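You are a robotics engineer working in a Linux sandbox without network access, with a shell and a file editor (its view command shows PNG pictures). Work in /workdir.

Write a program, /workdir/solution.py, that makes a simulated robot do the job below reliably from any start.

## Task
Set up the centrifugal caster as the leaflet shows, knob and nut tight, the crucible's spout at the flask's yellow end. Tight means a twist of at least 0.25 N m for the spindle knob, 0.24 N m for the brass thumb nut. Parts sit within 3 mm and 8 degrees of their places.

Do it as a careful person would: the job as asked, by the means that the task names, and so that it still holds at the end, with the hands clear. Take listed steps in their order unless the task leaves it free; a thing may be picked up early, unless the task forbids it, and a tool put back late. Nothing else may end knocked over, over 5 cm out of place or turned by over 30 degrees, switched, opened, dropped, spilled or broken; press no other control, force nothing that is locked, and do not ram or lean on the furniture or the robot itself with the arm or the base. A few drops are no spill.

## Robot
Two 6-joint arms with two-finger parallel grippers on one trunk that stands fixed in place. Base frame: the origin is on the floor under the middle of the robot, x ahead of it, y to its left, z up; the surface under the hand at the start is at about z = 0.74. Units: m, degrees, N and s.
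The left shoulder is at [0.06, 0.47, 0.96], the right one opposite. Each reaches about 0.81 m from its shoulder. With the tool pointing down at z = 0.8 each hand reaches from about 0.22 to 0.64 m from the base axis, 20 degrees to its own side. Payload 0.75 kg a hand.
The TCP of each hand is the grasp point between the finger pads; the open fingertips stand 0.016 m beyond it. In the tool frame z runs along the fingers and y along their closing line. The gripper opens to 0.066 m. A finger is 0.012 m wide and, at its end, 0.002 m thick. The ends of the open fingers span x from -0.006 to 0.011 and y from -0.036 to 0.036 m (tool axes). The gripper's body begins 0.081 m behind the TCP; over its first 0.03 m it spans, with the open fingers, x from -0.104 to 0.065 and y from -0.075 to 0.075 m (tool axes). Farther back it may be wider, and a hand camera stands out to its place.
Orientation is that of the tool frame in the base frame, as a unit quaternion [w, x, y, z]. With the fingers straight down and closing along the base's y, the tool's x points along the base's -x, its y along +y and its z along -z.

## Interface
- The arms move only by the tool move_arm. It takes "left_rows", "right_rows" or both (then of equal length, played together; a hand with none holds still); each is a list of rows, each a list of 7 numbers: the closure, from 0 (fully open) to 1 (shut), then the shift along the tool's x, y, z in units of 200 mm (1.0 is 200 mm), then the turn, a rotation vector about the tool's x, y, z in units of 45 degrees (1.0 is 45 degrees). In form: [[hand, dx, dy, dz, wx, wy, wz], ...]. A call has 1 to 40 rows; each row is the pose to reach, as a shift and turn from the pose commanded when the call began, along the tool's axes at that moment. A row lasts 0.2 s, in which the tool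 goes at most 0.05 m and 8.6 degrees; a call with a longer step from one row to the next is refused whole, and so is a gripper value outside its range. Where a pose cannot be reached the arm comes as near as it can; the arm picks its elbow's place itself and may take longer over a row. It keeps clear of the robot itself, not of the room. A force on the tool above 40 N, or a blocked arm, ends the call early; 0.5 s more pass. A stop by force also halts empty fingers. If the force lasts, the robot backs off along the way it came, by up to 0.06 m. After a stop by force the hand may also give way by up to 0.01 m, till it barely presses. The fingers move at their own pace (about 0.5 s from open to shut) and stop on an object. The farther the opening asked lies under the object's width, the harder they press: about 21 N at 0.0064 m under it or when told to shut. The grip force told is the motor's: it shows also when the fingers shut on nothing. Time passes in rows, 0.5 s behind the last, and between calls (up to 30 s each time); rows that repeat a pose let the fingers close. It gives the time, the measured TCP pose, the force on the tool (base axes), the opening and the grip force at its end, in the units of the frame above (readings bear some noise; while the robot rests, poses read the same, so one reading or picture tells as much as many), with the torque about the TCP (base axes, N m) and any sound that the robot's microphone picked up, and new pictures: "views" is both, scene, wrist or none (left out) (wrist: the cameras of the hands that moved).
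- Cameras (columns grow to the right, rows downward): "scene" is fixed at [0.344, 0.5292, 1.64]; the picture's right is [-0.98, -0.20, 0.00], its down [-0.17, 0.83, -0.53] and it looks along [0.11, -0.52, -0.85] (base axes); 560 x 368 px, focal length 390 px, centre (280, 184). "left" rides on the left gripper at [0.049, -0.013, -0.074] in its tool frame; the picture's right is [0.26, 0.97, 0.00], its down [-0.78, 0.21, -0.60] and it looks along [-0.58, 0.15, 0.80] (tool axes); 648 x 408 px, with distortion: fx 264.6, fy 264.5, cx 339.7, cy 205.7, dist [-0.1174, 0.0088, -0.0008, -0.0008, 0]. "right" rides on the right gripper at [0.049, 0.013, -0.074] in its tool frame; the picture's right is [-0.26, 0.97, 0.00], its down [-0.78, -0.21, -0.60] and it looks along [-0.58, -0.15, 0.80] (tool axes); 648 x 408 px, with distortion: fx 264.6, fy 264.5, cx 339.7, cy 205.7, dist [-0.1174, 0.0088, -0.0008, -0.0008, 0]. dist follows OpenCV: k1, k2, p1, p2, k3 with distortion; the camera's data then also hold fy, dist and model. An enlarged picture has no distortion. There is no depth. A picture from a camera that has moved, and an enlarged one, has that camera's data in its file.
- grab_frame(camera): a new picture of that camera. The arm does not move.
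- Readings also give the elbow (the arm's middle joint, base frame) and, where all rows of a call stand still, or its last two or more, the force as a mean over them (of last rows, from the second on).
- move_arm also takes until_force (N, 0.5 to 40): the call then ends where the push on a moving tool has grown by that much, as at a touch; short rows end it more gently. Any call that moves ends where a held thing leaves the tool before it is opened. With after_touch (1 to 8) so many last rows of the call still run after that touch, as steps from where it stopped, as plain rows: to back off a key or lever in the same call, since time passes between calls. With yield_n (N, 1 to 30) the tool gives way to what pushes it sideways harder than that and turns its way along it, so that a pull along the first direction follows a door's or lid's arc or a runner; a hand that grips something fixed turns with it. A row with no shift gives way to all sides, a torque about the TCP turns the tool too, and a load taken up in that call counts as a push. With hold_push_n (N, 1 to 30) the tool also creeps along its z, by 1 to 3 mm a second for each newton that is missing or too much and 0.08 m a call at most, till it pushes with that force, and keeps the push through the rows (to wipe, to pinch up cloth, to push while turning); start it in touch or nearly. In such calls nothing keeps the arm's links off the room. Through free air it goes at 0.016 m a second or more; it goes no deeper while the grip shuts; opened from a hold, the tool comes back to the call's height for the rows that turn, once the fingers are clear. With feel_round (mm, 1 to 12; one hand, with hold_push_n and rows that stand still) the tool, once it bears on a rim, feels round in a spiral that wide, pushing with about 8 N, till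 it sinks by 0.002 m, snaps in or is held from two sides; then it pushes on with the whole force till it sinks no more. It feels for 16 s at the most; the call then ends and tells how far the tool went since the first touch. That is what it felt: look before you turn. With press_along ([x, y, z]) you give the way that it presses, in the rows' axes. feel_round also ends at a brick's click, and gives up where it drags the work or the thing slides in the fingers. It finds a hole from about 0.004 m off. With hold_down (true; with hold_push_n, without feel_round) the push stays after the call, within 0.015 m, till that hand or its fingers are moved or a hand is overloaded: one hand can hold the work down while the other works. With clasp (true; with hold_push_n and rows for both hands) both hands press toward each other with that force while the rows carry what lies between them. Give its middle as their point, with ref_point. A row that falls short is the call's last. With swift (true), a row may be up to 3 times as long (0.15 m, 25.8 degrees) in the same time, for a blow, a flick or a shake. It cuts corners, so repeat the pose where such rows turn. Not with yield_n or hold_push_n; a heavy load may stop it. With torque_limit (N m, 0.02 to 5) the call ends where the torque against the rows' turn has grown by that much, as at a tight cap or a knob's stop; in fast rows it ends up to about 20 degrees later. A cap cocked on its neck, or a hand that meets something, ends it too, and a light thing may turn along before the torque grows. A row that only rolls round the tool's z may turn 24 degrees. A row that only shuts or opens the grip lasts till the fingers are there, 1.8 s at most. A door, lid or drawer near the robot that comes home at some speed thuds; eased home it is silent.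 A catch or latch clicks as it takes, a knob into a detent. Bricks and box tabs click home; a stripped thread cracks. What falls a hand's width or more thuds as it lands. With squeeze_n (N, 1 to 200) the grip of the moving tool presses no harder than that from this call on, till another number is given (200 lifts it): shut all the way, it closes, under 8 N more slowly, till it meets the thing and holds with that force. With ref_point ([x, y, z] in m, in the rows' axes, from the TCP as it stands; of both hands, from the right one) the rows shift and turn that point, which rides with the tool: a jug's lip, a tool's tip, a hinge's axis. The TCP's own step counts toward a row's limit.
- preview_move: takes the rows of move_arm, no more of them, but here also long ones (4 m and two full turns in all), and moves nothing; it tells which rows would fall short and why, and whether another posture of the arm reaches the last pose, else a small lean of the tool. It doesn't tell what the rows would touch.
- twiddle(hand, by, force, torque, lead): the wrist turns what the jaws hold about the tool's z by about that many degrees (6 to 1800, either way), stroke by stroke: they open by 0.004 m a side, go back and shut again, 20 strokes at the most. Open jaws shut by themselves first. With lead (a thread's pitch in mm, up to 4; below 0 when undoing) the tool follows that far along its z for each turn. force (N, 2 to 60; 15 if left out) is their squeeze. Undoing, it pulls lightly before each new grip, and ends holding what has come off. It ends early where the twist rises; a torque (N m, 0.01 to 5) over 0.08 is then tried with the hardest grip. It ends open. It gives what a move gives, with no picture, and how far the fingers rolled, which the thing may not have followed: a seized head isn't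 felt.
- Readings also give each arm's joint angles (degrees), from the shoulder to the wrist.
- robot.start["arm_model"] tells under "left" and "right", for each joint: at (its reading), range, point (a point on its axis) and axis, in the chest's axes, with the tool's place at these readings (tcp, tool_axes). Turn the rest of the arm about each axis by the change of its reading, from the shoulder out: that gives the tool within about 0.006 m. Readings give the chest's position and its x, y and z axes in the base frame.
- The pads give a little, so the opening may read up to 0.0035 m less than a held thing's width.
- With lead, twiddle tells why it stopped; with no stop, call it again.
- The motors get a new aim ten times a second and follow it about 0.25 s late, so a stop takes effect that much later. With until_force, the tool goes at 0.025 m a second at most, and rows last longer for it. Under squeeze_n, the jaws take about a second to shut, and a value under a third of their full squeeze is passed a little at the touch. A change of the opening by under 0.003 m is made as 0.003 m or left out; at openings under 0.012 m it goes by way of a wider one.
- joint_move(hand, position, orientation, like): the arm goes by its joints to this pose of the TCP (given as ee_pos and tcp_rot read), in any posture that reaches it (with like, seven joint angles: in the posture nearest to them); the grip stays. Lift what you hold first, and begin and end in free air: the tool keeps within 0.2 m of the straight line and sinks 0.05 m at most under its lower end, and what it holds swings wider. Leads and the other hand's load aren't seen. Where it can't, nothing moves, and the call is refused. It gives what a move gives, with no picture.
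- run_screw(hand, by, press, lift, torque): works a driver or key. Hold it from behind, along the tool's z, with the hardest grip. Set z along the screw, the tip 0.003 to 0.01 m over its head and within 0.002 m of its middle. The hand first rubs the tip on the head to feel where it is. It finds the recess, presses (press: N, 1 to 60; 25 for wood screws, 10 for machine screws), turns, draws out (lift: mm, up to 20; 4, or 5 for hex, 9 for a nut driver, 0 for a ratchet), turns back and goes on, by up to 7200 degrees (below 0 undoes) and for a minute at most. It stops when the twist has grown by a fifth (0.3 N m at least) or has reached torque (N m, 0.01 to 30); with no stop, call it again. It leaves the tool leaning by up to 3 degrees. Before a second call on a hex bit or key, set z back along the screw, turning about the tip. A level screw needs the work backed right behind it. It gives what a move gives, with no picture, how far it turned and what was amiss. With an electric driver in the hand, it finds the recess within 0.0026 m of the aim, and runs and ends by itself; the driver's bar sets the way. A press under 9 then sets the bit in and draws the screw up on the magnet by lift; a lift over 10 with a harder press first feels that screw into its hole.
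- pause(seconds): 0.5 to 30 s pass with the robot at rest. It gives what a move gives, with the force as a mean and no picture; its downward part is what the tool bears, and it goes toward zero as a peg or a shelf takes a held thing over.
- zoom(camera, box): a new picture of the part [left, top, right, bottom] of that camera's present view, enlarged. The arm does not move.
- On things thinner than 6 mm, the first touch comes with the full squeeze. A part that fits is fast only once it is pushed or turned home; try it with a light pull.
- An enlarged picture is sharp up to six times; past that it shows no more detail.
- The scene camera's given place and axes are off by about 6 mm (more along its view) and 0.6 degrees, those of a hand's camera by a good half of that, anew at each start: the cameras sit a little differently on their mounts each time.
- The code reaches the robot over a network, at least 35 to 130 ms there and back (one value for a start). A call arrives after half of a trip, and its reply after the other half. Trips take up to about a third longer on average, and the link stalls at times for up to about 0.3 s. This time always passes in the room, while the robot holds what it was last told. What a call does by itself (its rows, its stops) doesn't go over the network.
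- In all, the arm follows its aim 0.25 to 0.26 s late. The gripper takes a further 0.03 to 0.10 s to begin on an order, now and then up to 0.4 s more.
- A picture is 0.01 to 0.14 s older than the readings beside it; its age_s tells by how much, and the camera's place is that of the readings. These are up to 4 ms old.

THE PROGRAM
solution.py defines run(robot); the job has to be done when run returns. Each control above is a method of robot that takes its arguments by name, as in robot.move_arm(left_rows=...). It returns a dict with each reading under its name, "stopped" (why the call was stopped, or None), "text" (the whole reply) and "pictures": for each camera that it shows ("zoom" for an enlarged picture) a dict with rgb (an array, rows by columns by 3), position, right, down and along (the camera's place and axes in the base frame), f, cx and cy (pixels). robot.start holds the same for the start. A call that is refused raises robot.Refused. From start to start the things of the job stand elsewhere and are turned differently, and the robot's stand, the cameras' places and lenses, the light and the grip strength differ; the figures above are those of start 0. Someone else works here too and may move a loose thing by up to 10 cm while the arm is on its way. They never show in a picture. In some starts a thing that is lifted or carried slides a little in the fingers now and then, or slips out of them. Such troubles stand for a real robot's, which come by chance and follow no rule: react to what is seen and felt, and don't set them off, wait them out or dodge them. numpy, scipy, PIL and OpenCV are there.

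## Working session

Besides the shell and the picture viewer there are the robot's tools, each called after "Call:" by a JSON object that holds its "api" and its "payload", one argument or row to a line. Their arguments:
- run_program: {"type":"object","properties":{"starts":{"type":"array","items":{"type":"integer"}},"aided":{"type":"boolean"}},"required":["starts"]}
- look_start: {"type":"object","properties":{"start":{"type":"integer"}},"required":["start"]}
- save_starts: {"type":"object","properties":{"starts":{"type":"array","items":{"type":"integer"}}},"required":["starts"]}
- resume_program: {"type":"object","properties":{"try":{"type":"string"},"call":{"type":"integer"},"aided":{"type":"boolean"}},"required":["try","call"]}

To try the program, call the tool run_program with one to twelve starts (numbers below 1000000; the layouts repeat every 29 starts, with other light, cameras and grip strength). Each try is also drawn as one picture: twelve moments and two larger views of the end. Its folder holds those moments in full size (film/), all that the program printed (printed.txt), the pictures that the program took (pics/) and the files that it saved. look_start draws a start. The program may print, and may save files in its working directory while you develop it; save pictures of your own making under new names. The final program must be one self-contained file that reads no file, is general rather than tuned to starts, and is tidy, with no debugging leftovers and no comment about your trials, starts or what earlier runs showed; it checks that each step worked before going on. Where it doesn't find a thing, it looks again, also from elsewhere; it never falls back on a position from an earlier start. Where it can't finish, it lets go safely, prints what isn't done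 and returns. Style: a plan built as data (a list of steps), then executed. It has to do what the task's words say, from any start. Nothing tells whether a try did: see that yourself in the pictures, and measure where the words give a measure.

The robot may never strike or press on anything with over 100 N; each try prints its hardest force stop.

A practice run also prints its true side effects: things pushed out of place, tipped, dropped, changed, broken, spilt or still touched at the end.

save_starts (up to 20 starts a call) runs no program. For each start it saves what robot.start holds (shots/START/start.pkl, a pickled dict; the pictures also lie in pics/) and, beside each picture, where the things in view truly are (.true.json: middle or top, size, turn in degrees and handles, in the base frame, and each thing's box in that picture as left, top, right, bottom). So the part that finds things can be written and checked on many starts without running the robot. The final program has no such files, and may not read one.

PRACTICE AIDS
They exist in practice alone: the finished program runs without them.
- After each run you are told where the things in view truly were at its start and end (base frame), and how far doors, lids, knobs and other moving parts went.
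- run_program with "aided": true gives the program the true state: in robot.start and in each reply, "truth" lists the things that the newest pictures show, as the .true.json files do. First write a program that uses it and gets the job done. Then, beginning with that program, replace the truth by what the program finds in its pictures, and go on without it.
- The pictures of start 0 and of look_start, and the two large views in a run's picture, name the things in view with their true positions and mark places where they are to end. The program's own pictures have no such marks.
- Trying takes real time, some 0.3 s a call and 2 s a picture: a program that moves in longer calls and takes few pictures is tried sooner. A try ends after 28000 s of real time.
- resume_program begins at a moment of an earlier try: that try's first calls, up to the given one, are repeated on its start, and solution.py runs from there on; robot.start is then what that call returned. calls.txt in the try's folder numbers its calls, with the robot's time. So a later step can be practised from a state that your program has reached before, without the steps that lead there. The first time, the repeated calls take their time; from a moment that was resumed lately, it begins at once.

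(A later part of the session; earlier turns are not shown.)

```bash
cd /workdir && cat src/h_grasp.py src/i_skills.py src/j_plan.py
```

```text
# ------------------------------------------------------------------ choosing grasps

# Where the fingers take a part, in its own frame (mm, degrees): the place of the pads, the headings that
# they may lean toward, the part's width there, the least height of a fingertip, the opening to come with,
# the cants to choose from, and a cost.
Pinch = namedtuple("Pinch", "at headings width tip opening cants cost")
LEVEL, CANTED = (0,), (0, -7, 7)
PINCHES = {
    "arm": [Pinch((24, 0, 0), (0, 180), 40, 1, 54, (0, -4, 4, -8, 8), 0),
            Pinch((24, 0, 0), (-14, 14, 166, 194), 44, 1, 62, (0, -4, 4), 3)],
    "collar": [Pinch((0, 0, 0), (0,), 32, 1.5, 52, LEVEL, 0)],
    "knob": [Pinch((0, 0, 0), (22.5,), 41, 5, 58, LEVEL, 0)],
    "large weight": [Pinch((0, 0, 0), (0,), 52, 1.5, 66, LEVEL, 0)],
    "small weight": [Pinch((0, 0, 0), (0,), 40, 1.5, 58, LEVEL, 0)],
    "nut": [Pinch((0, 0, 0), (15,), 30.5, 3, 48, LEVEL, 0)],
    "carriage": [Pinch((0, 0, 0), (0,), 49.6, 2, 66, CANTED, 0), Pinch((29.6, 0, 0), (90, -90), 4.3, 9, 20, LEVEL, 1.5)],
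    "cradle": [Pinch((0, 0, 0), (0,), 56, 5, 66, CANTED, 0), Pinch((0, 14, 0), (90, -90), 40, 2, 50, LEVEL, 0.5)],
    "crucible": [Pinch((2, 0, 20), (0, 180), 38, 12, 56, CANTED, 0),
                 Pinch((0, 0, 22), (52, 128, -52, -128), 55.7, 14, 66, LEVEL, 1)],
    "flask": [Pinch((0, 0, 22), (0, 180), 50, 8, 66, (0, -8, 8, -16, 16, -22, 22), 0)],
}
PAD = np.array([3.5, 0, 10]) * MM
LEANS = np.arange(-24, 49, 4) * DEG
Grasp = namedtuple("Grasp", "G width opening cost slant")
Move = namedtuple("Move", "cost hand grasp goal")
NO_MOVE = Move(np.inf, None, None, None)


def grasp_for(pinch, heading, lean, cant=0.0):
    """G is the tool's pose in the part's frame."""
    R = tool_turn(heading, lean, cant)
    tips = oblong(-1.3, 8.7, -pinch.opening / 2, pinch.opening / 2, 15) @ R.T
    at = np.maximum(pinch.at - R @ PAD / MM, (-np.inf, -np.inf, pinch.tip - tips[:, 2].min()))
    cost = pinch.cost + ((lean / DEG - 10) / 30) ** 2 + 1.5 * (cant / DEG / max(*pinch.cants, 1)) ** 2
    return Grasp(pose(at * MM, R), pinch.width * MM, pinch.opening * MM, cost, 0.0)


@lru_cache(None)
def grasps(name):
    shape = KINDS[name].shape
    every = [grasp_for(pinch, heading * DEG, lean, cant * DEG) for pinch in PINCHES[name]
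             for heading, lean, cant in product(pinch.headings, LEANS, pinch.cants)]
    return [grasp for grasp in every if GRIPPER.distance(apply(inv(grasp.G), shape.skin)) > 4 * MM
            and shape.distance(apply(grasp.G, GRIPPER.skin)) > 4 * MM]


def release_opening(grasp):
    return min(grasp.opening, grasp.width + 0.01)


def backed(T, grasp, height):
    """The tool's pose at this height on its way to a part at T: straight down, or slanting under the arm."""
    tool = T @ grasp.G
    return pose(height * (UP + grasp.slant * unit(tool[:3, 0] * (1, 1, 0)))) @ tool


def strain_at(hand, grasp, T, lift, load=0.0):
    strain = hand.strain(T @ grasp.G, load, T[2, 3] < BENCH + 0.03)
    return strain if strain == np.inf else max(strain, hand.strain(raised(T @ grasp.G, lift), load))


def stances(hand, part, grasp, T, lift):
    """The poses like T in which the hand reaches the part with this grasp, by their cost."""
    count = min(part.kind.symmetry, 24)
    alike = [T @ pose(R=rz(2 * np.pi * k / count)) for k in range(count)]
    costs = [(strain_at(hand, grasp, A, lift, part.load), A) for A in alike]
    return sorted((stance for stance in costs if stance[0] < np.inf), key=itemgetter(0))


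def crowding(place, hand, part, grasp, T, taking):
    """The cost of tight room on the way to a part at T; infinite where something is in the way."""
    fingers, body = 1.0, 1.0
    for height in (0.001 if taking else 0.004, 0.02, 0.04, 0.06):
        tool = backed(T, grasp, height)
        fingers, body = np.minimum((fingers, body), place.clearance(
            hand, tool, grasp.opening if taking else release_opening(grasp), part))
        if taking and height > 0.01 and T[2, 3] < BENCH + 0.03:
            fingers = min(fingers, place.gap_around(tool @ inv(grasp.G), part.shape, part) + 2 * MM)
        if fingers < 0.5 * MM or body < 3 * MM:
            return np.inf
    return (max(0, 0.016 - body) / 0.008) ** 2 + (max(0, 0.005 - fingers) / 0.004) ** 2 + grasp.slant


def roomiest(place, hand, part, grasp, options, taking):
    """Of these stances the cheapest: its cost, the part's pose and the grasp."""
    best = np.inf, None, grasp
    for (cost, T), slant in product(options, (0, 0.6, 1.4) if taking and place.rotor else (0,)):
        if cost + slant < best[0]:
            slanted = grasp._replace(slant=slant)
            best = min(best, (cost + crowding(place, hand, part, slanted, T, taking), T, slanted), key=itemgetter(0))
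    return best


def moves(place, part, start, goal, lift=0.04):
    """The ways to take a part from `start` to `goal` in one grasp, cheapest first. Either may be None."""
    queue = []
    for hand, grasp in product(place.hands, grasps(part.name)):
        ends = [(0, None)] if goal is None else stances(hand, part, grasp, goal, lift)
        begins = ends and ([(0, None)] if start is None else stances(hand, part, grasp, start, 0.04))
        if begins:
            heappush(queue, (grasp.cost + 0.5 * begins[0][0] + ends[0][0], len(queue), hand, grasp, begins, ends))
    while queue:
        cost, number, hand, grasp, begins, ends = heappop(queue)
        if begins is None:
            yield Move(cost, hand, grasp, ends)
            continue
        putting, end, _ = (0, None, None) if goal is None else roomiest(place, hand, part, grasp, ends, False)
        cost = grasp.cost + putting
        if start is not None and cost < np.inf:
            taking, begin, grasp = roomiest(place, hand, part, grasp, begins, True)
            cost += 0.5 * taking
            if cost < np.inf:
                grasp = grasp._replace(G=inv(start) @ begin @ grasp.G)
                end = None if goal is None else end @ inv(begin) @ start
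        if cost < np.inf:
            heappush(queue, (cost, number, hand, grasp, None, end))


def free_poses(place, part):
    """Poses on the open bench, clear of the things and of the arm's place, each with a cost."""
    taken = np.ones(GRID.shape[:2], np.uint8)
    for thing in [thing for thing in place.things() if thing is not part] + [Body("arm", place.base.T)]:
        cells = (apply(thing.T, thing.shape.corners)[:, 1::-1] - GRID[0, 0, ::-1]) / CELL
        cv2.fillConvexPoly(taken, cv2.convexHull(cells.astype(np.int32)), 0)
    room = cv2.distanceTransform(taken, cv2.DIST_L2, 5) * CELL
    x, y = place.base.T[:2, 3]
    room[(GRID[..., 0] < max(0.2, x - 0.275)) | (GRID[..., 0] > x + 0.07) | (abs(GRID[..., 1] - y) > 0.36)] = 0
    yaws = np.arange(0, 2 * np.pi / part.kind.symmetry - 0.01, np.pi / (12 if part.name == "arm" else 6))
    poses = []
    for spot, yaw in product(GRID[::8, ::10][room[::8, ::10] > 0.03], yaws):
        T = pose((*spot, BENCH), rz(yaw))
        cells = ((apply(T, part.shape.skin)[:, :2] - GRID[0, 0]) / CELL).astype(int)
        least = room[tuple(np.clip(cells, 0, np.array(room.shape) - 1).T)].min()
        if least > 8 * MM:
            poses.append(((max(0, 0.04 - least) / 0.02) ** 2 + 2 * norm(spot - part.T[:2, 3]), T))
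    return poses


def best_move(place, part, start, goal, lift=0.04):
    return next(moves(place, part, start, goal, lift), NO_MOVE)


def pickups(place, part):
    return list(islice(moves(place, part, part.T, None), 24))


def stopover(place, part, firsts, then=NO_MOVE):
    """The best move, with one of the `firsts` grasps, to a free place where the move `then` can begin."""
    options = free_poses(place, part) if firsts else []
    if part.name == "flask" and place.rest:
        options = [(cost + 2, T) for cost, T in options]
        options += [(0, raised(place.rest.T @ pose(R=rz(a)), FLASK_ON_REST)) for a in (0, np.pi)]
    best = NO_MOVE
    for cost, T in sorted(options, key=itemgetter(0)):
        if then.hand and cost < best.cost:
            stands = stances(then.hand, part, then.grasp, T, 0.04)
            stands = [stance for stance in stands if cost + stance[0] < best.cost]
            cost += roomiest(place, then.hand, part, then.grasp, stands, True)[0]
        for taking, hand, grasp, _ in firsts:
            extra = cost + taking - firsts[0].cost
            if extra < best.cost:
                stands = [stance for stance in stances(hand, part, grasp, T, 0.04) if extra + stance[0] < best.cost]
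                putting, end, _ = roomiest(place, hand, part, grasp, stands, False)
                best = min(best, Move(extra + putting - 0.3, hand, grasp, end), key=itemgetter(0))
    return best


def slide_for(place, part):
    """The move that slides a part over the bench, as far toward a shoulder as there is room."""
    def clear(T):
        x, y, _ = T[:3, 3] - place.base.T[:3, 3]
        return x > -0.22 and abs(y) < 0.3 and place.gap_around(T, part.shape, part) > least \
            and strain_at(hand, grasp, T, 0.04) + crowding(place, hand, part, grasp, T, False) < np.inf

    part.sliding = True
    firsts, best = pickups(place, part), NO_MOVE
    part.sliding, least = False, min(8 * MM, place.gap_around(part.T, part.shape, part) - MM)
    for (cost, hand, grasp, _), way, spin in product(firsts[::6], np.arange(24) * np.pi / 12, (0, -2, 2, -4, 4)):
        pivot = (part.T @ grasp.G)[:3, 3]
        path = (pose(pivot + rz(way)[:, 0] * d, rz(spin * d)) @ pose(-pivot) @ part.T for d in np.arange(1, 10) * 0.012)
        for T in takewhile(clear, path) if rz(way)[:, 0] @ (hand.shoulder - pivot) > 0.1 else ():
            gain = norm(pivot - hand.shoulder) - norm((T @ grasp.G)[:3, 3] - hand.shoulder)
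            best = min(best, Move(0.2 * cost + 0.1 * abs(spin) - 100 * gain, hand, grasp, T), key=itemgetter(0))
    return best


# ------------------------------------------------------------------ the skills

PITCH = 1.5 * MM
PLAY = slack(0.4, 0.2, 0.1, 1.5)
JOINT_DRAG = 0.15
FEELERS = [np.zeros(3)] * 2 + [rz(k * 0.8 * np.pi)[:, 0] * 1.3 * MM for k in range(5)]


def holding(hand, anchor, seat, height):
    """The tool's pose that holds its part at this height over a seat."""
    return raised(anchor.T @ seat, height) @ inv(hand.held.T)


def off_seat(hand, anchor, seat):
    return between(anchor.T @ seat, hand.T @ hand.held.T)


class Fitter(Workplace):
    """Takes parts from the bench and puts them on the caster."""

    # -------------------------------------------------------------- taking and letting go

    def approach(self, hand, part, grasp):
        hand.grip(grasp.opening)
        self.travel(hand, backed(part.T, grasp, 0.06))
        for height, near, doubt in ((60, 15, 15), (24, 4, 5), (4, 3, 3)):
            hand.go(backed(part.T, grasp, height * MM), near * MM, near * MM, 0.01)
            if not self.sight(hand, part, doubt * MM):
                self.miss(part, hand)
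                raise Trouble(f"the {part.name} is not where it was")
        hand.go(part.T @ grasp.G, 1.5 * MM, 1.2 * MM, 3 * MM)
        if norm(between(hand.T, part.T @ grasp.G)[:3]) > 4 * MM:
            raise Trouble(f"the fingers do not get to the {part.name}")

    def grab(self, part, move):
        hand, grasp = move.hand, move.grasp
        self.approach(hand, part, grasp)
        hand.grip(0.0)
        if abs(hand.gap + 1 * MM - grasp.width) > 3.5 * MM:
            raise Trouble(f"the fingers missed the {part.name}")
        middle = apply(inv(hand.T) @ part.T @ grasp.G, PAD)
        part.T, part.held = pose((0, -middle[1], 0)) @ inv(hand.T) @ part.T, True
        hand.held, hand.grasp, hand.load = part, grasp, part.load

    def take(self, part, move):
        hand, grasp, height = move.hand, move.grasp, part.T[2, 3]
        self.grab(part, move)
        away = backed(hand.T @ inv(grasp.G), grasp, 0.04 if grasp.slant else 0.022)
        hand.follow(hand.line(away, 8 * MM), free=False)
        if hand.T[2, 3] < away[2, 3] - 0.013 and hand.effort(hand.q, hand.load) > 0.88:
            hand.strength *= min(hand.effort(hand.q, hand.load), 0.98)
            self.set_down(hand, flattened(hand.T @ part.T, height))
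            raise Trouble(f"the {part.name} is too heavy to lift from there")
        self.check_held(hand)

    def check_held(self, hand):
        near = apply(hand.held.T, hand.held.shape.skin)
        self.find_held(hand, hand.picture(near[norm(near) < 0.1], 8 * MM))

    def let_go(self, hand):
        hand.grip(release_opening(hand.grasp))
        hand.empty()

    def lay_down(self, hand, goal):
        self.travel(hand, raised(goal, 0.02) @ inv(hand.held.T))
        self.check_held(hand)
        self.set_down(hand, goal)

    def set_down(self, hand, goal):
        part = hand.held
        hand.follow(hand.line(raised(goal, -2 * MM) @ inv(part.T), 4 * MM), free=False)
        self.let_go(hand)
        part.T = flattened(part.T, goal[2, 3])
        hand.rise(0.03, 0.01)
        if not self.sight(hand, part, 8 * MM):
            self.miss(part, hand)
            raise Trouble(f"the {part.name} did not stay where it was laid")

    def shift(self, part, move):
        """Take a part to another place on the bench."""
        self.take(part, move)
        self.lay_down(move.hand, move.goal)

    def slide(self, part, move):
        """Draw a part nearer while the bench bears most of it."""
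        self.grab(part, move)
        move.hand.load *= 0.35
        self.set_down(move.hand, move.goal)

    def put_aside(self, hand):
        grasp = hand.grasp._replace(G=inv(hand.held.T))
        move = stopover(self, Body(hand.held.name, hand.T @ hand.held.T), [Move(0, hand, grasp, None)])
        if not move.hand:
            raise Trouble(f"there is no place to lay the {hand.held.name} down")
        self.lay_down(hand, move.goal)

    # -------------------------------------------------------------- putting parts on the caster

    def anchors(self, anchor):
        free = {anchor: None, self.base: slack()}
        return {**free, self.rotor: PLAY} if self.rotor else free

    def look_at_seat(self, hand, anchor, seat, doubt):
        skin = apply(anchor.T, anchor.shape.skin)
        focus = skin[norm(skin - apply(anchor.T, seat[:3, 3])) < 0.07]
        if not self.look(hand, self.anchors(anchor), doubt, focus):
            raise Trouble(f"the caster's {anchor.name} does not show as it should")

    def hover(self, hand, anchor, seat, height):
        """Bring the held part over its seat, coming from the shoulder's side."""
        short = pose(rz(hand.readings_for(anchor.T @ seat @ inv(hand.held.T))[0])[:, 0] * -0.015 * hand.load)
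        self.travel(hand, short @ holding(hand, anchor, seat, height + 0.03))
        self.look_at_seat(hand, anchor, seat, 0.012)
        hand.go(holding(hand, anchor, seat, height + 0.017), 4 * MM, 4 * MM, 8 * MM)
        self.look_at_seat(hand, anchor, seat, 4 * MM)

    def enter(self, hand, anchor, seat, entry):
        """Get the held part onto the pin, or past the rim, that it meets at this height over its seat."""
        part, inside = hand.held, max(entry - 3.5 * MM, 2.5 * MM)
        for aside in FEELERS:
            hand.go(holding(hand, anchor, seat, entry + 6 * MM), 1.5 * MM, 3 * MM, 4 * MM)
            self.look_at_seat(hand, anchor, seat, 2 * MM)
            hand.go(holding(hand, anchor, seat, entry + 5.5 * MM), 2 * MM, 3.5 * MM, 4 * MM)
            goal = (anchor.T @ seat)[:3, 3] + aside + UP * entry
            hand.trim(part.T[:3, 3], goal)
            for depth in (5, 8):
                if off_seat(hand, anchor, seat)[2] > inside - MM:
                    hand.sink(part.T[:3, 3], goal[2] - min(depth * MM, entry + 3 * MM))
            self.look_at_seat(hand, anchor, seat, 2 * MM)
            miss = off_seat(hand, anchor, seat)
            if miss[2] < inside and norm(miss[:2]) < 2.2 * MM:
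                return
        raise Trouble(f"the {part.name} does not go on")

    def lower(self, hand, anchor, seat):
        """Lower the held part along its pins onto its seat, working it loose where it sticks."""
        for radius in (0, 1.5 * MM, 3 * MM):
            if off_seat(hand, anchor, seat)[2] > (3.5 if radius else 1.5) * MM:
                goal = hand.eased(holding(hand, anchor, seat, -2 * MM))
                hand.follow([pose(rz(a)[:, 0] * radius) @ goal for a in np.arange(12) * np.pi / 4] + [goal]
                            if radius else hand.line(goal, 3 * MM), free=False)

    def mount(self, hand, anchor, seat, entries):
        """Put the held part on its seat and let go."""
        self.hover(hand, anchor, seat, entries[0])
        for entry in entries:
            self.enter(hand, anchor, seat, entry)
        self.lower(hand, anchor, seat)
        self.let_go(hand)
        hand.rise(0.025, 6 * MM)

    def inspect(self, hand, part, anchor, seat):
        """Measure a part on the caster. Gives how far it is from its seat."""
        self.look_at_seat(hand, anchor, seat, 4 * MM)
        part.T = anchor.T @ seat
        if not self.look(hand, {part: slack(2, 3, 2, 6 * (part.kind.symmetry < ROUND)), **self.anchors(anchor)}, 3 * MM):
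            raise Trouble(f"the {part.name} does not show on its seat")
        return between(anchor.T @ seat, part.T)

    # -------------------------------------------------------------- turning a thread

    def stroke_for(self, part):
        """The hand, the grasp and the arc round the part's axis for the longest easy stroke."""
        best, yaws = (0.0, None, None, None), np.arange(-24, 24) * 7.5 * DEG
        for hand, lean in product(self.hands, LEANS[LEANS > 0]):
            grasp = grasp_for(PINCHES[part.name][0], 0.0, lean)
            poses = [pose(part.T[:3, 3], rz(yaw)) for yaw in yaws]
            arc = []
            for yaw, T in zip(yaws, poses):
                easy = strain_at(hand, grasp, T, 0.04) < 3 and \
                    crowding(self, hand, part, grasp, raised(T, -9 * MM), False) < 2.5
                arc = (arc + [yaw])[-17:] if easy else []
                worth = len(arc) - 2 * grasp.cost
                if len(arc) > 3 and (worth > best[0] or not best[1]):
                    best = worth, hand, grasp, (arc[-1], arc[0])
        if not best[1]:
            raise Trouble(f"no hand can turn the {part.name}")
        return best[1:]

    def swing(self, hand, part, grasp, first, last):
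        """Take the hand round the part's axis. Gives the twist against it at the end."""
        yaws = np.linspace(first, last, int(abs(last - first) / (7.6 * DEG)) + 2)[1:]
        aims, _ = hand.leads([hand.readings_for(pose(part.T[:3, 3], rz(yaw)) @ grasp.G) for yaw in yaws])
        hand.send(aims + aims[-1:] * 2)
        return hand.reply[hand.side + "_ft_torque"][2]

    def screw(self, part, anchor, seat, twist):
        """Turn a knob or nut down its thread, stroke by stroke, till it takes more than this twist."""
        hand, grasp, (first, last) = self.stroke_for(part)
        self.approach(hand, part, grasp._replace(G=inv(part.T) @ pose(part.T[:3, 3], rz(first)) @ grasp.G))
        readings, peaks = [], []
        for _ in range(int(10 * 2 * np.pi / (first - last))):
            self.look(hand, {part: slack(0.3, 2, 0.1, 15), **self.anchors(anchor)}, 3 * MM)
            near = between(anchor.T @ seat, part.T)[2] < 2 * MM
            hand.grip(0.0)
            if abs(hand.gap + 1 * MM - grasp.width) > 3.5 * MM:
                raise Trouble(f"the fingers missed the {part.name}")
            marks, felt = np.linspace(first, last, round((first - last) / (7.5 * DEG)) + 1 if near else 2), [0.0]
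            drag = np.percentile(readings, 30) if len(readings) > 4 else JOINT_DRAG
            for here, yaw in zip(marks, marks[1:]):
                felt.append(self.swing(hand, part, grasp, here, yaw) - np.clip(drag, 0.05, 0.25))
                if min(felt[-2:]) > 1.8 * twist:
                    break
            hand.grip(grasp.opening)
            readings += [felt[1] + drag] * (not near)
            peaks += [max(felt)] * (near and sorted(felt)[-2] > 1.1 * twist)
            if near and min(felt[-2:]) > 1.8 * twist or len(peaks) == 2:
                hand.rise(0.025, 6 * MM)
                return
            part.T = part.T @ pose(UP * PITCH * (yaw - first) / (2 * np.pi), rz(yaw - first))
            self.swing(hand, part, grasp, yaw, first)
            hand.go(pose(part.T[:3, 3], rz(first)) @ grasp.G, 2 * MM, 2 * MM, 3 * MM)
        raise Trouble(f"the {part.name} does not get tight")


# ------------------------------------------------------------------ the plan

# seat: the part's place on the base or the arm; thread: how far over it the part is left, to be screwed down;
# entries: how far over that it meets a pin or a rim. All in mm; the twist is in N m.
Task = namedtuple("Task", "action part on seat entries thread twist", defaults=[None, None, (), 0, 0])
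PLAN = [
    Task("find", "parts"),
    Task("make room for", "arm"),
    Task("fit", "arm", "base", (0, 0, 62), entries=[38, 9]),
    Task("fit", "collar", "base", (0, 0, 74), entries=[26]),
    Task("fit", "knob", "base", (0, 0, 84), entries=[7], thread=9),
    Task("tighten", "knob", "base", (0, 0, 84), twist=0.25),
    Task("fit", "large weight", "arm", (-120, 0, 12), entries=[52.5]),
    Task("fit", "large weight", "arm", (-120, 0, 24), entries=[40.5]),
    Task("fit", "small weight", "arm", (-120, 0, 36), entries=[28.5]),
    Task("fit", "nut", "arm", (-120, 0, 48), entries=[9.5], thread=7),
    Task("tighten", "nut", "arm", (-120, 0, 48), twist=0.24),
    Task("fit", "cradle", "arm", (142, 0, 12), entries=[7]),
    Task("fit", "carriage", "arm", (68, 0, 12), entries=[7]),
    Task("fit", "crucible", "arm", (68, 0, 20), entries=[8]),
    Task("fit", "flask", "arm", (142, 0, 20.7), entries=[40, 0]),
]
FITS = [task for task in PLAN if task.action == "fit"]
ATTEMPTS = 8


def seat_of(task):
    return pose((task.seat + UP * task.thread) * MM)


class Job(Fitter):
    def anchor_of(self, task):
        return self.base if task.on == "base" else self.rotor

    def part_for(self, task):
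        """A loose part of the kind that the step needs; what has gone missing is searched for first."""
        self.search_lost()
        for part in self.loose:
            if part.name == task.part:
                return part
        raise Trouble(f"no {task.part} is to be seen")

    def search_lost(self):
        self.lost = [part for part in self.lost if self.survey([part.name], part.T[:3, 3])]

    def ready_move(self, part, goal, lift):
        """The move that takes the part to its goal, after laying it down elsewhere if that helps."""
        ideal = best_move(self, part, None, goal, lift)
        for tolerance in (3, 5, 7, np.inf, np.inf) if ideal.hand else ():
            direct = best_move(self, part, part.T, goal, lift)
            if direct.cost < ideal.cost + tolerance:
                return direct
            firsts = pickups(self, part)
            detour = stopover(self, part, firsts, ideal)
            if direct.hand and not detour.hand:
                return direct
            if not detour.hand:
                detour = stopover(self, part, firsts) if firsts else slide_for(self, part)
            if not detour.hand:
                break
            (self.shift if firsts else self.slide)(part, detour)
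        raise Trouble(f"no grasp takes the {part.name} to its place")

    def attach(self, part):
        """Count a part as one with the arm from now on."""
        self.loose = [other for other in self.loose if other is not part]
        if self.rotor:
            self.rotor.shape = self.rotor.shape.joined(part.shape, inv(self.rotor.T) @ part.T)
        else:
            self.rotor = part

    @contextmanager
    def imagine(self, tasks):
        """For a while, think of these steps as done."""
        loose, self.loose = self.loose, [part for part in self.loose if part.name != "arm"]
        for task in tasks:
            self.attach(Body(task.part, self.anchor_of(task).T @ seat_of(task)))
        yield
        self.loose, self.rotor = loose, None

    # -------------------------------------------------------------- the steps

    def find(self, _):
        if not self.base:
            for hand in self.hands:
                hand.jump(joints_for(hand.shoulder, hand.home))
        wanted = Counter(task.part for task in FITS) - Counter(part.name for part in self.loose)
        missing = self.survey(sorted(wanted.elements(), key=lambda name: -KINDS[name].patch[4]))
        if missing:
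            raise Trouble("not to be seen: " + ", ".join(missing))
        self.find_leaflet()

    def make_room_for(self, _):
        """Move away the parts that would be hard to get at once the arm is on."""
        self.search_lost()
        for part in [part for part in self.loose if part.name != "arm"]:
            number = max(k for k, task in enumerate(FITS) if task.part == part.name)
            task, others = FITS[number], list(self.loose)
            with self.imagine(FITS[:number]):
                later = best_move(self, part, part.T, None)
            if later.cost < 1 and not later.grasp.slant:
                continue
            firsts = pickups(self, part)
            if firsts and (later.cost > firsts[0].cost + 1 or later.grasp.slant):
                with self.imagine(FITS[:number]):
                    ideal = best_move(self, part, None, self.anchor_of(task).T @ seat_of(task))
                    self.loose = others
                    detour = stopover(self, part, firsts, ideal)
                if detour.hand:
                    self.shift(part, detour)

    def fit(self, task):
        anchor, part, entries = self.anchor_of(task), self.part_for(task), np.array(task.entries) * MM
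        move = self.ready_move(part, anchor.T @ seat_of(task), entries[0] + 0.03)
        seat = inv(anchor.T) @ move.goal
        self.take(part, move)
        try:
            self.mount(move.hand, anchor, seat, entries)
        except Trouble:
            if not part.held or move.hand.holds() or norm(off_seat(move.hand, anchor, seat)[:2]) > 0.01:
                raise
            move.hand.empty()
            self.recover()
        miss = self.inspect(move.hand, part, anchor, seat)
        if norm(miss[:3]) > 2.5 * MM or norm(miss[3:]) > 6 * DEG:
            raise Trouble(f"the {part.name} does not sit right")
        if not task.thread:
            self.attach(part)

    def tighten(self, task):
        part = self.part_for(task)
        self.screw(part, self.anchor_of(task), seat_of(task), task.twist)
        self.attach(part)

    # -------------------------------------------------------------- when a step goes wrong

    def recover(self):
        """Get the hands free of whatever they touch, and lay down what they hold."""
        for hand in self.hands:
            if hand.held and not hand.holds():
                self.miss(hand.held, hand)
            if not hand.held:
                hand.grip(min(WIDEST, hand.gap + 0.012))
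            if hand.T[2, 3] < 1.0:
                hand.rise(0.06, 0.01)
            if not hand.aim_known:
                hand.jump(np.clip(hand.q - hand.lag(hand.q, 0), *JOINT_RANGE))
            if hand.held:
                self.put_aside(hand)

    def carry_out(self, task):
        """Do a step, trying again where it goes wrong. Gives whether it is done."""
        for attempt in range(ATTEMPTS):
            try:
                if attempt:
                    self.recover()
                getattr(self, task.action.replace(" ", "_"))(task)
                return True
            except (Trouble, self.robot.Refused) as trouble:
                print(f"{task.action} the {task.part}: {trouble}")
        return False

    def withdraw(self):
        for _ in range(3):
            with suppress(Trouble, self.robot.Refused):
                self.recover()
                for hand in self.hands:
                    self.travel(hand, hand.home)
                return


def run(robot):
    job = Job(robot)
    left = list(dropwhile(job.carry_out, PLAN))
    job.withdraw()
    print("Not done: " + "; ".join(f"{task.action} the {task.part}" for task in left) if left
          else "The caster is set up.")
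```

```bash
cd /workdir && cat dev/full.py dev/rec.py dev/sim.py dev/t24.py dev/show.py
```

```text
@_wrap(Fitter,'inspect')
def _(old,P,h,part,anchor,seat):
    m=old(P,h,part,anchor,seat); print(f'  INSPECT {part.name} miss {f1(m[:3],1e3)}{f1(m[3:],1/DEG)} sup {part.support:.2f} true {R.tr(part.name)}'); return m
@_wrap(Fitter,'grab')
def _(old,P,part,m):
    G=m.grasp.G; s=f"TAKE {part.name} {m.hand.side[0]} cost {m.cost:.1f} w{m.grasp.width*1e3:.0f} lean {np.arcsin(-G[2,0])/DEG:.0f} cant {np.arcsin(G[2,1])/DEG:.0f} slant {m.grasp.slant} at {f1(part.T[:3,3],1e3)} to {f1(m.goal[:3,3],1e3)}"
    print(s); return old(P,part,m)
@_wrap(Job,'recover')
def _(old,P):
    keep(P,'RECOVER'); return old(P)
for _n in ('find','make_room_for','fit','tighten'):
    @_wrap(Job,_n)
    def _(old,P,task):
        try: return old(P,task)
        except (Trouble,R.Refused) as e:
            print(f'[{R.n}] {task.action} {task.part}: {str(e)[:90]}',file=R.out); R.troubles+=1
            if R.troubles>MAXTROUBLE: raise RuntimeError('too many troubles')
            raise
MAXTROUBLE=6; RESUME=None; LAST=99
def main(R):
    R.troubles=0; t0=time.time()
    if RESUME: P=restore(*RESUME[:2])
    else: P=Job(R); P.k=0
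    if RESUME and len(RESUME)>2: P.recover()
    while P.k<min(LAST,len(PLAN)):
        task=PLAN[P.k]
        if not P.carry_out(task): break
        P.k+=1; keep(P,f'DONE {task.action} {task.part}')
    P.withdraw(); print(f'steps {P.k}/{len(PLAN)} calls {R.n} pics {R.npic} t={R.time:.0f} real {time.time()-t0:.0f} cpu {time.process_time():.0f}',file=R.out)

import pickle, sys, time, traceback, glob, os
np.set_printoptions(precision=4,suppress=True,linewidth=170)
TKIND={'caster arm':'arm','spindle collar':'collar','large counterweight':'large weight','small counterweight':'small weight','crucible carriage':'carriage','crucible':'crucible','flask cradle':'cradle','plaster flask':'flask','spindle knob':'knob','brass thumb nut':'nut'}
class Rec:
    def __init__(s,robot):
        s.robot=robot; s.log=[('start',{},s.strip(robot.start))]; s.start=robot.start; s.Refused=robot.Refused; s.out=sys.stdout; sys.stdout=open('log.txt','w',buffering=1); s.truth={}; s.time=0; s.note(robot.start); s.npic=0; s.call0=0
    def strip(s,r):
        r=dict(r); r['pictures']={c:{k:v for k,v in p.items() if k!='rgb'} for c,p in r.get('pictures',{}).items()}; return r
    def note(s,r):
        s.time=r.get('time',s.time); s.last=r
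    def __getattr__(s,n):
        def f(**k):
            r=getattr(s.robot,n)(**k); s.log.append((n,dict(k),s.strip(r))); s.note(r)
            if r.get('pictures'): s.npic+=1
            if r.get('stopped'): print('   STOPPED',n,r['stopped'])
            for l in r['text'].split('\n'):
                if 'sound' in l or 'heard' in l: print('   SOUND',l)
            return r
        return f
    @property
    def n(s): return len(s.log)-1+s.call0
    def tag(s,**k): s.log[-1][2].update(k)
    def save(s): pickle.dump(s.log,open('log.pkl','wb'))
    def tr(s,name): return ' '.join(f"[{t['centre']} y{t['yaw']} t{t['tilt']} z{t['foot_top_z']}]" for t in s.last.get('truth',[]) if TKIND.get(t['name'])==name)
def _ids():
    d={id(v):('g',k) for k,v in globals().items() if isinstance(v,type) and v.__module__==Rec.__module__ or k in ('Grasp','Move','Solid','Task')}
    d[id(R)]=('g','R')
    for k,v in KINDS.items(): d[id(v)]=('k',k); d[id(v.shape)]=('s',k)
    return d
def keep(P,label):
    d=_ids()
    class Pk(pickle.Pickler):
        def persistent_id(s,o): return d.get(id(o))
    Pk(open(f'state_{R.n}.pkl','wb')).dump(P); print(f'== {label}: call {R.n} t={R.time}')
def restore(run,call):
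    class Up(pickle.Unpickler):
        def persistent_load(s,p): return globals()[p[1]] if p[0]=='g' else KINDS[p[1]] if p[0]=='k' else KINDS[p[1]].shape
    R.call0=call
    return Up(open(f'/workdir/runs/{run}/state_{call}.pkl','rb')).load()
def f1(v,s=1): return '('+' '.join(f'{x*s:.1f}' for x in v)+')'
def dpose(A,B): return f1(B[:3,3]-A[:3,3],1e3)+f1(rotvec(B[:3,:3]@A[:3,:3].T),1/DEG)
def ft(h): return f"F{f1(h.reply[h.side+'_wrist_force'])} M{h.reply[h.side+'_ft_torque']} gap {h.gap*1e3:.1f}/{h.reply[h.side+'_gripper_force']}"
def _wrap(cls,name):
    def deco(g):
        old=getattr(cls,name); setattr(cls,name,lambda *a,**k:g(old,*a,**k))
    return deco
@_wrap(Hand,'follow')
def _(old,h,poses,*a,**k):
    try: return old(h,poses,*a,**k)
    finally: print(f'  {R.n} {h.side[0]} follow {len(poses)} to {f1(poses[-1][:3,3],1e3)} miss {dpose(poses[-1],h.T)} {ft(h)}')
@_wrap(Hand,'trim')
def _(old,h,point,goal):
    def e(): L=h.lever(point); d=goal-apply(h.T,point); return f1(L[:,1]*d[2]/L[2,1]-d,1e3)
    n=R.n; a=e(); old(h,point,goal); print(f'  {R.n} {h.side[0]} trim x{R.n-n} {a}->{e()} h {(apply(h.T,point)-goal)[2]*1e3:.1f} tilt {tilt_of(h.T@h.held.T)/DEG:.1f} effort {h.effort(h.q,h.load):.2f}'); h.g=goal
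@_wrap(Hand,'sink')
def _(old,h,point,z):
    old(h,point,z); print(f'  {R.n} {h.side[0]} sink {(z-h.g[2])*1e3:.0f} at {f1(apply(h.T,point)-h.g,1e3)} {ft(h)}')
@_wrap(Hand,'grip')
def _(old,h,o,*a,**k):
    n=R.n; old(h,o,*a,**k)
    if R.n>n: print(f'  {R.n} {h.side[0]} grip {o*1e3:.0f} {ft(h)}')
@_wrap(Workplace,'measure')
def _(old,P,h,pic,free,*a,**k):
    b=next(iter(free)); rel=inv(h.T)@b.T; T0=h.T; B0=b.T; ok=old(P,h,pic,free,*a,**k)
    R.log[-1][2].setdefault('fits',[]).append((h.T,h.mount,[(x.name,x.T,x.held) for x in list(free)+[h.held]*bool(h.held)],h.gap))
    print(f'  {R.n} {h.side[0]} pic{R.npic} {b.name} ok={ok} sup {b.support:.2f}/{b.seen} tool moved rel. {dpose(T0,B0@inv(b.T)@h.T)}'); return ok
@_wrap(Workplace,'find_held')
def _(old,P,h,pic):
    b=h.held; T0=b.T
    try: old(P,h,pic)
    finally:
        R.log[-1][2].setdefault('fits',[]).append((h.T,h.mount,[(b.name,b.T,True)],h.gap))
        print(f'  {R.n} {h.side[0]} pic{R.npic} held {b.name} sup {b.support:.2f}/{b.seen} change {dpose(T0,b.T)} at {f1((h.T@b.T)[:3,3],1e3)} tilt {tilt_of(h.T@b.T)/DEG:.1f} true {R.tr(b.name)}')
def run(robot):
    global R
    R=Rec(robot)
    try: main(R)
    except Exception: traceback.print_exc(file=sys.stdout); traceback.print_exc(limit=-2,file=R.out)
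    finally: R.save()
from lib import *
from tr import truth
OLD=pickle.load(open('/workdir/dev/bases.pkl','rb'))
def base_of(i):
    o=OLD[i][:2,3]; return np.round((o-0.005)/0.05)*0.05+0.005
if 0:
  for i in range(29):
    T=truth(i)+(truth(i+29) if i<11 else []); r=[t['centre'][1] for t in T if 'ring' in t['name']]
    print(i,OLD[i][:2,3].round(3),base_of(i),round(max(r)+0.47,3) if r else None,len([t for t in truth(i) if t['name'] in KIND]))
BASES={i:base_of(i) for i in range(29)}; BASES.update({10:(.605,.055),19:(.605,.005),20:(.555,.055),21:(.505,-.095),24:(.455,-.095),17:(.505,.055)})
def fake(i,base=None):
    st=pickle.load(open(f'/workdir/shots/{i}/start.pkl','rb')); P=Job(NS(start=st))
    P.base=Body('base',pose((*(BASES[i] if base is None else base),BENCH),rz(-90*DEG)))
    P.loose=[Body(KIND[t['name']],tpose(t)) for t in truth(i) if t['name'] in KIND]
    if i==13: P.loose.append(Body('collar',pose((0.4,0.2,BENCH))))
    f=[b for b in P.loose if b.name=='flask'][0]; P.rest=Body('rest',flattened(f.T),shape=Shape(8).box(-35, 35, -36, 36, 0, 12))
    if os.path.exists('/workdir/dev/leaf.pkl'): P.leaflet=Body('leaflet',pickle.load(open('/workdir/dev/leaf.pkl','rb'))[i],shape=LEAFLET)
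    return P
def gs(m):
    G=m.goal@m.grasp.G; z=G[:3,2]; y=G[:3,1]
    return f"{m.hand.side[0]}{m.cost:.1f} w{m.grasp.width*1e3:.0f} l{np.arcsin(-G[2,0])/DEG:.0f}"+(f" c{np.arcsin(y[2])/DEG:.0f}" if abs(y[2])>.02 else '')+(f" s{m.grasp.slant}" if m.grasp.slant else '')
from sim import *
for i in map(int,sys.argv[1:]):
    P=fake(i); out=[]; t0=time.time(); task=FITS[0]; part=P.part_for(task)
    def ef(m,T): return '%.2f'%m.hand.effort(m.hand.readings_for(T@m.grasp.G),0.55)
    def shift(part,m): out.append(f"<{gs(m)} e{ef(m,part.T)} to {m.goal[:2,3].round(2)} y{yaw_of(m.goal)/DEG:.0f} e{ef(m,m.goal)}>"); part.T=m.goal
    P.shift=shift; P.slide=lambda part,m:(out.append('slide'),shift(part,m))
    goal=P.base.T@seat_of(task)
    try: m=P.ready_move(part,goal,0.07); out.append(f"{gs(m)} e{ef(m,part.T)} e{ef(m,m.goal)}")
    except Trouble as e: out.append(f"**{'no ideal' if not next(moves(P,part,None,goal),None) else 'no pick'}**")
    print(i,np.round(BASES[i],3),*out,f'{time.time()-t0:.0f}s',flush=True)
from lib import *
# show.py run call call ... : pictures with the last fit drawn
run=glob.glob(f'/workdir/runs/{sys.argv[1]}')[0].split('/')[-1]; L=runlog(run); ims=[]
c0=int(os.environ.get('C0',0))
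for c in sys.argv[2:]:
    n,a,r=L[int(c)-c0]; d=load(r['file'])
    if 'fits' in r and not os.environ.get('RAW'):
        T,mount,bs,gap=r['fits'][-1]; pic=Picture(d,mount)
        im=draw(pic,T,[Body(*b) for b in bs]+[Body('jaws',np.eye(4),True,jaws_shape(round(gap/MM,1)))],s=1)
    else: im=np.clip(d['rgb'][...,::-1]*1.4,0,255).astype(np.uint8)
    im=cv2.resize(im,(648,408)) if im.shape[:2]!=(408,648) else im.copy()
    cv2.putText(im,c,(5,20),0,0.7,(0,0,255),2); ims.append(im)
k=2 if len(ims)<5 else 3
if len(ims)==1: k=1
while len(ims)%k: ims.append(ims[0]*0)
im=np.vstack([np.hstack(ims[i:i+k]) for i in range(0,len(ims),k)])
if k==3: im=cv2.resize(im,None,fx=.75,fy=.75,interpolation=cv2.INTER_AREA)
cv2.imwrite('/workdir/dev/a.png',im)
```

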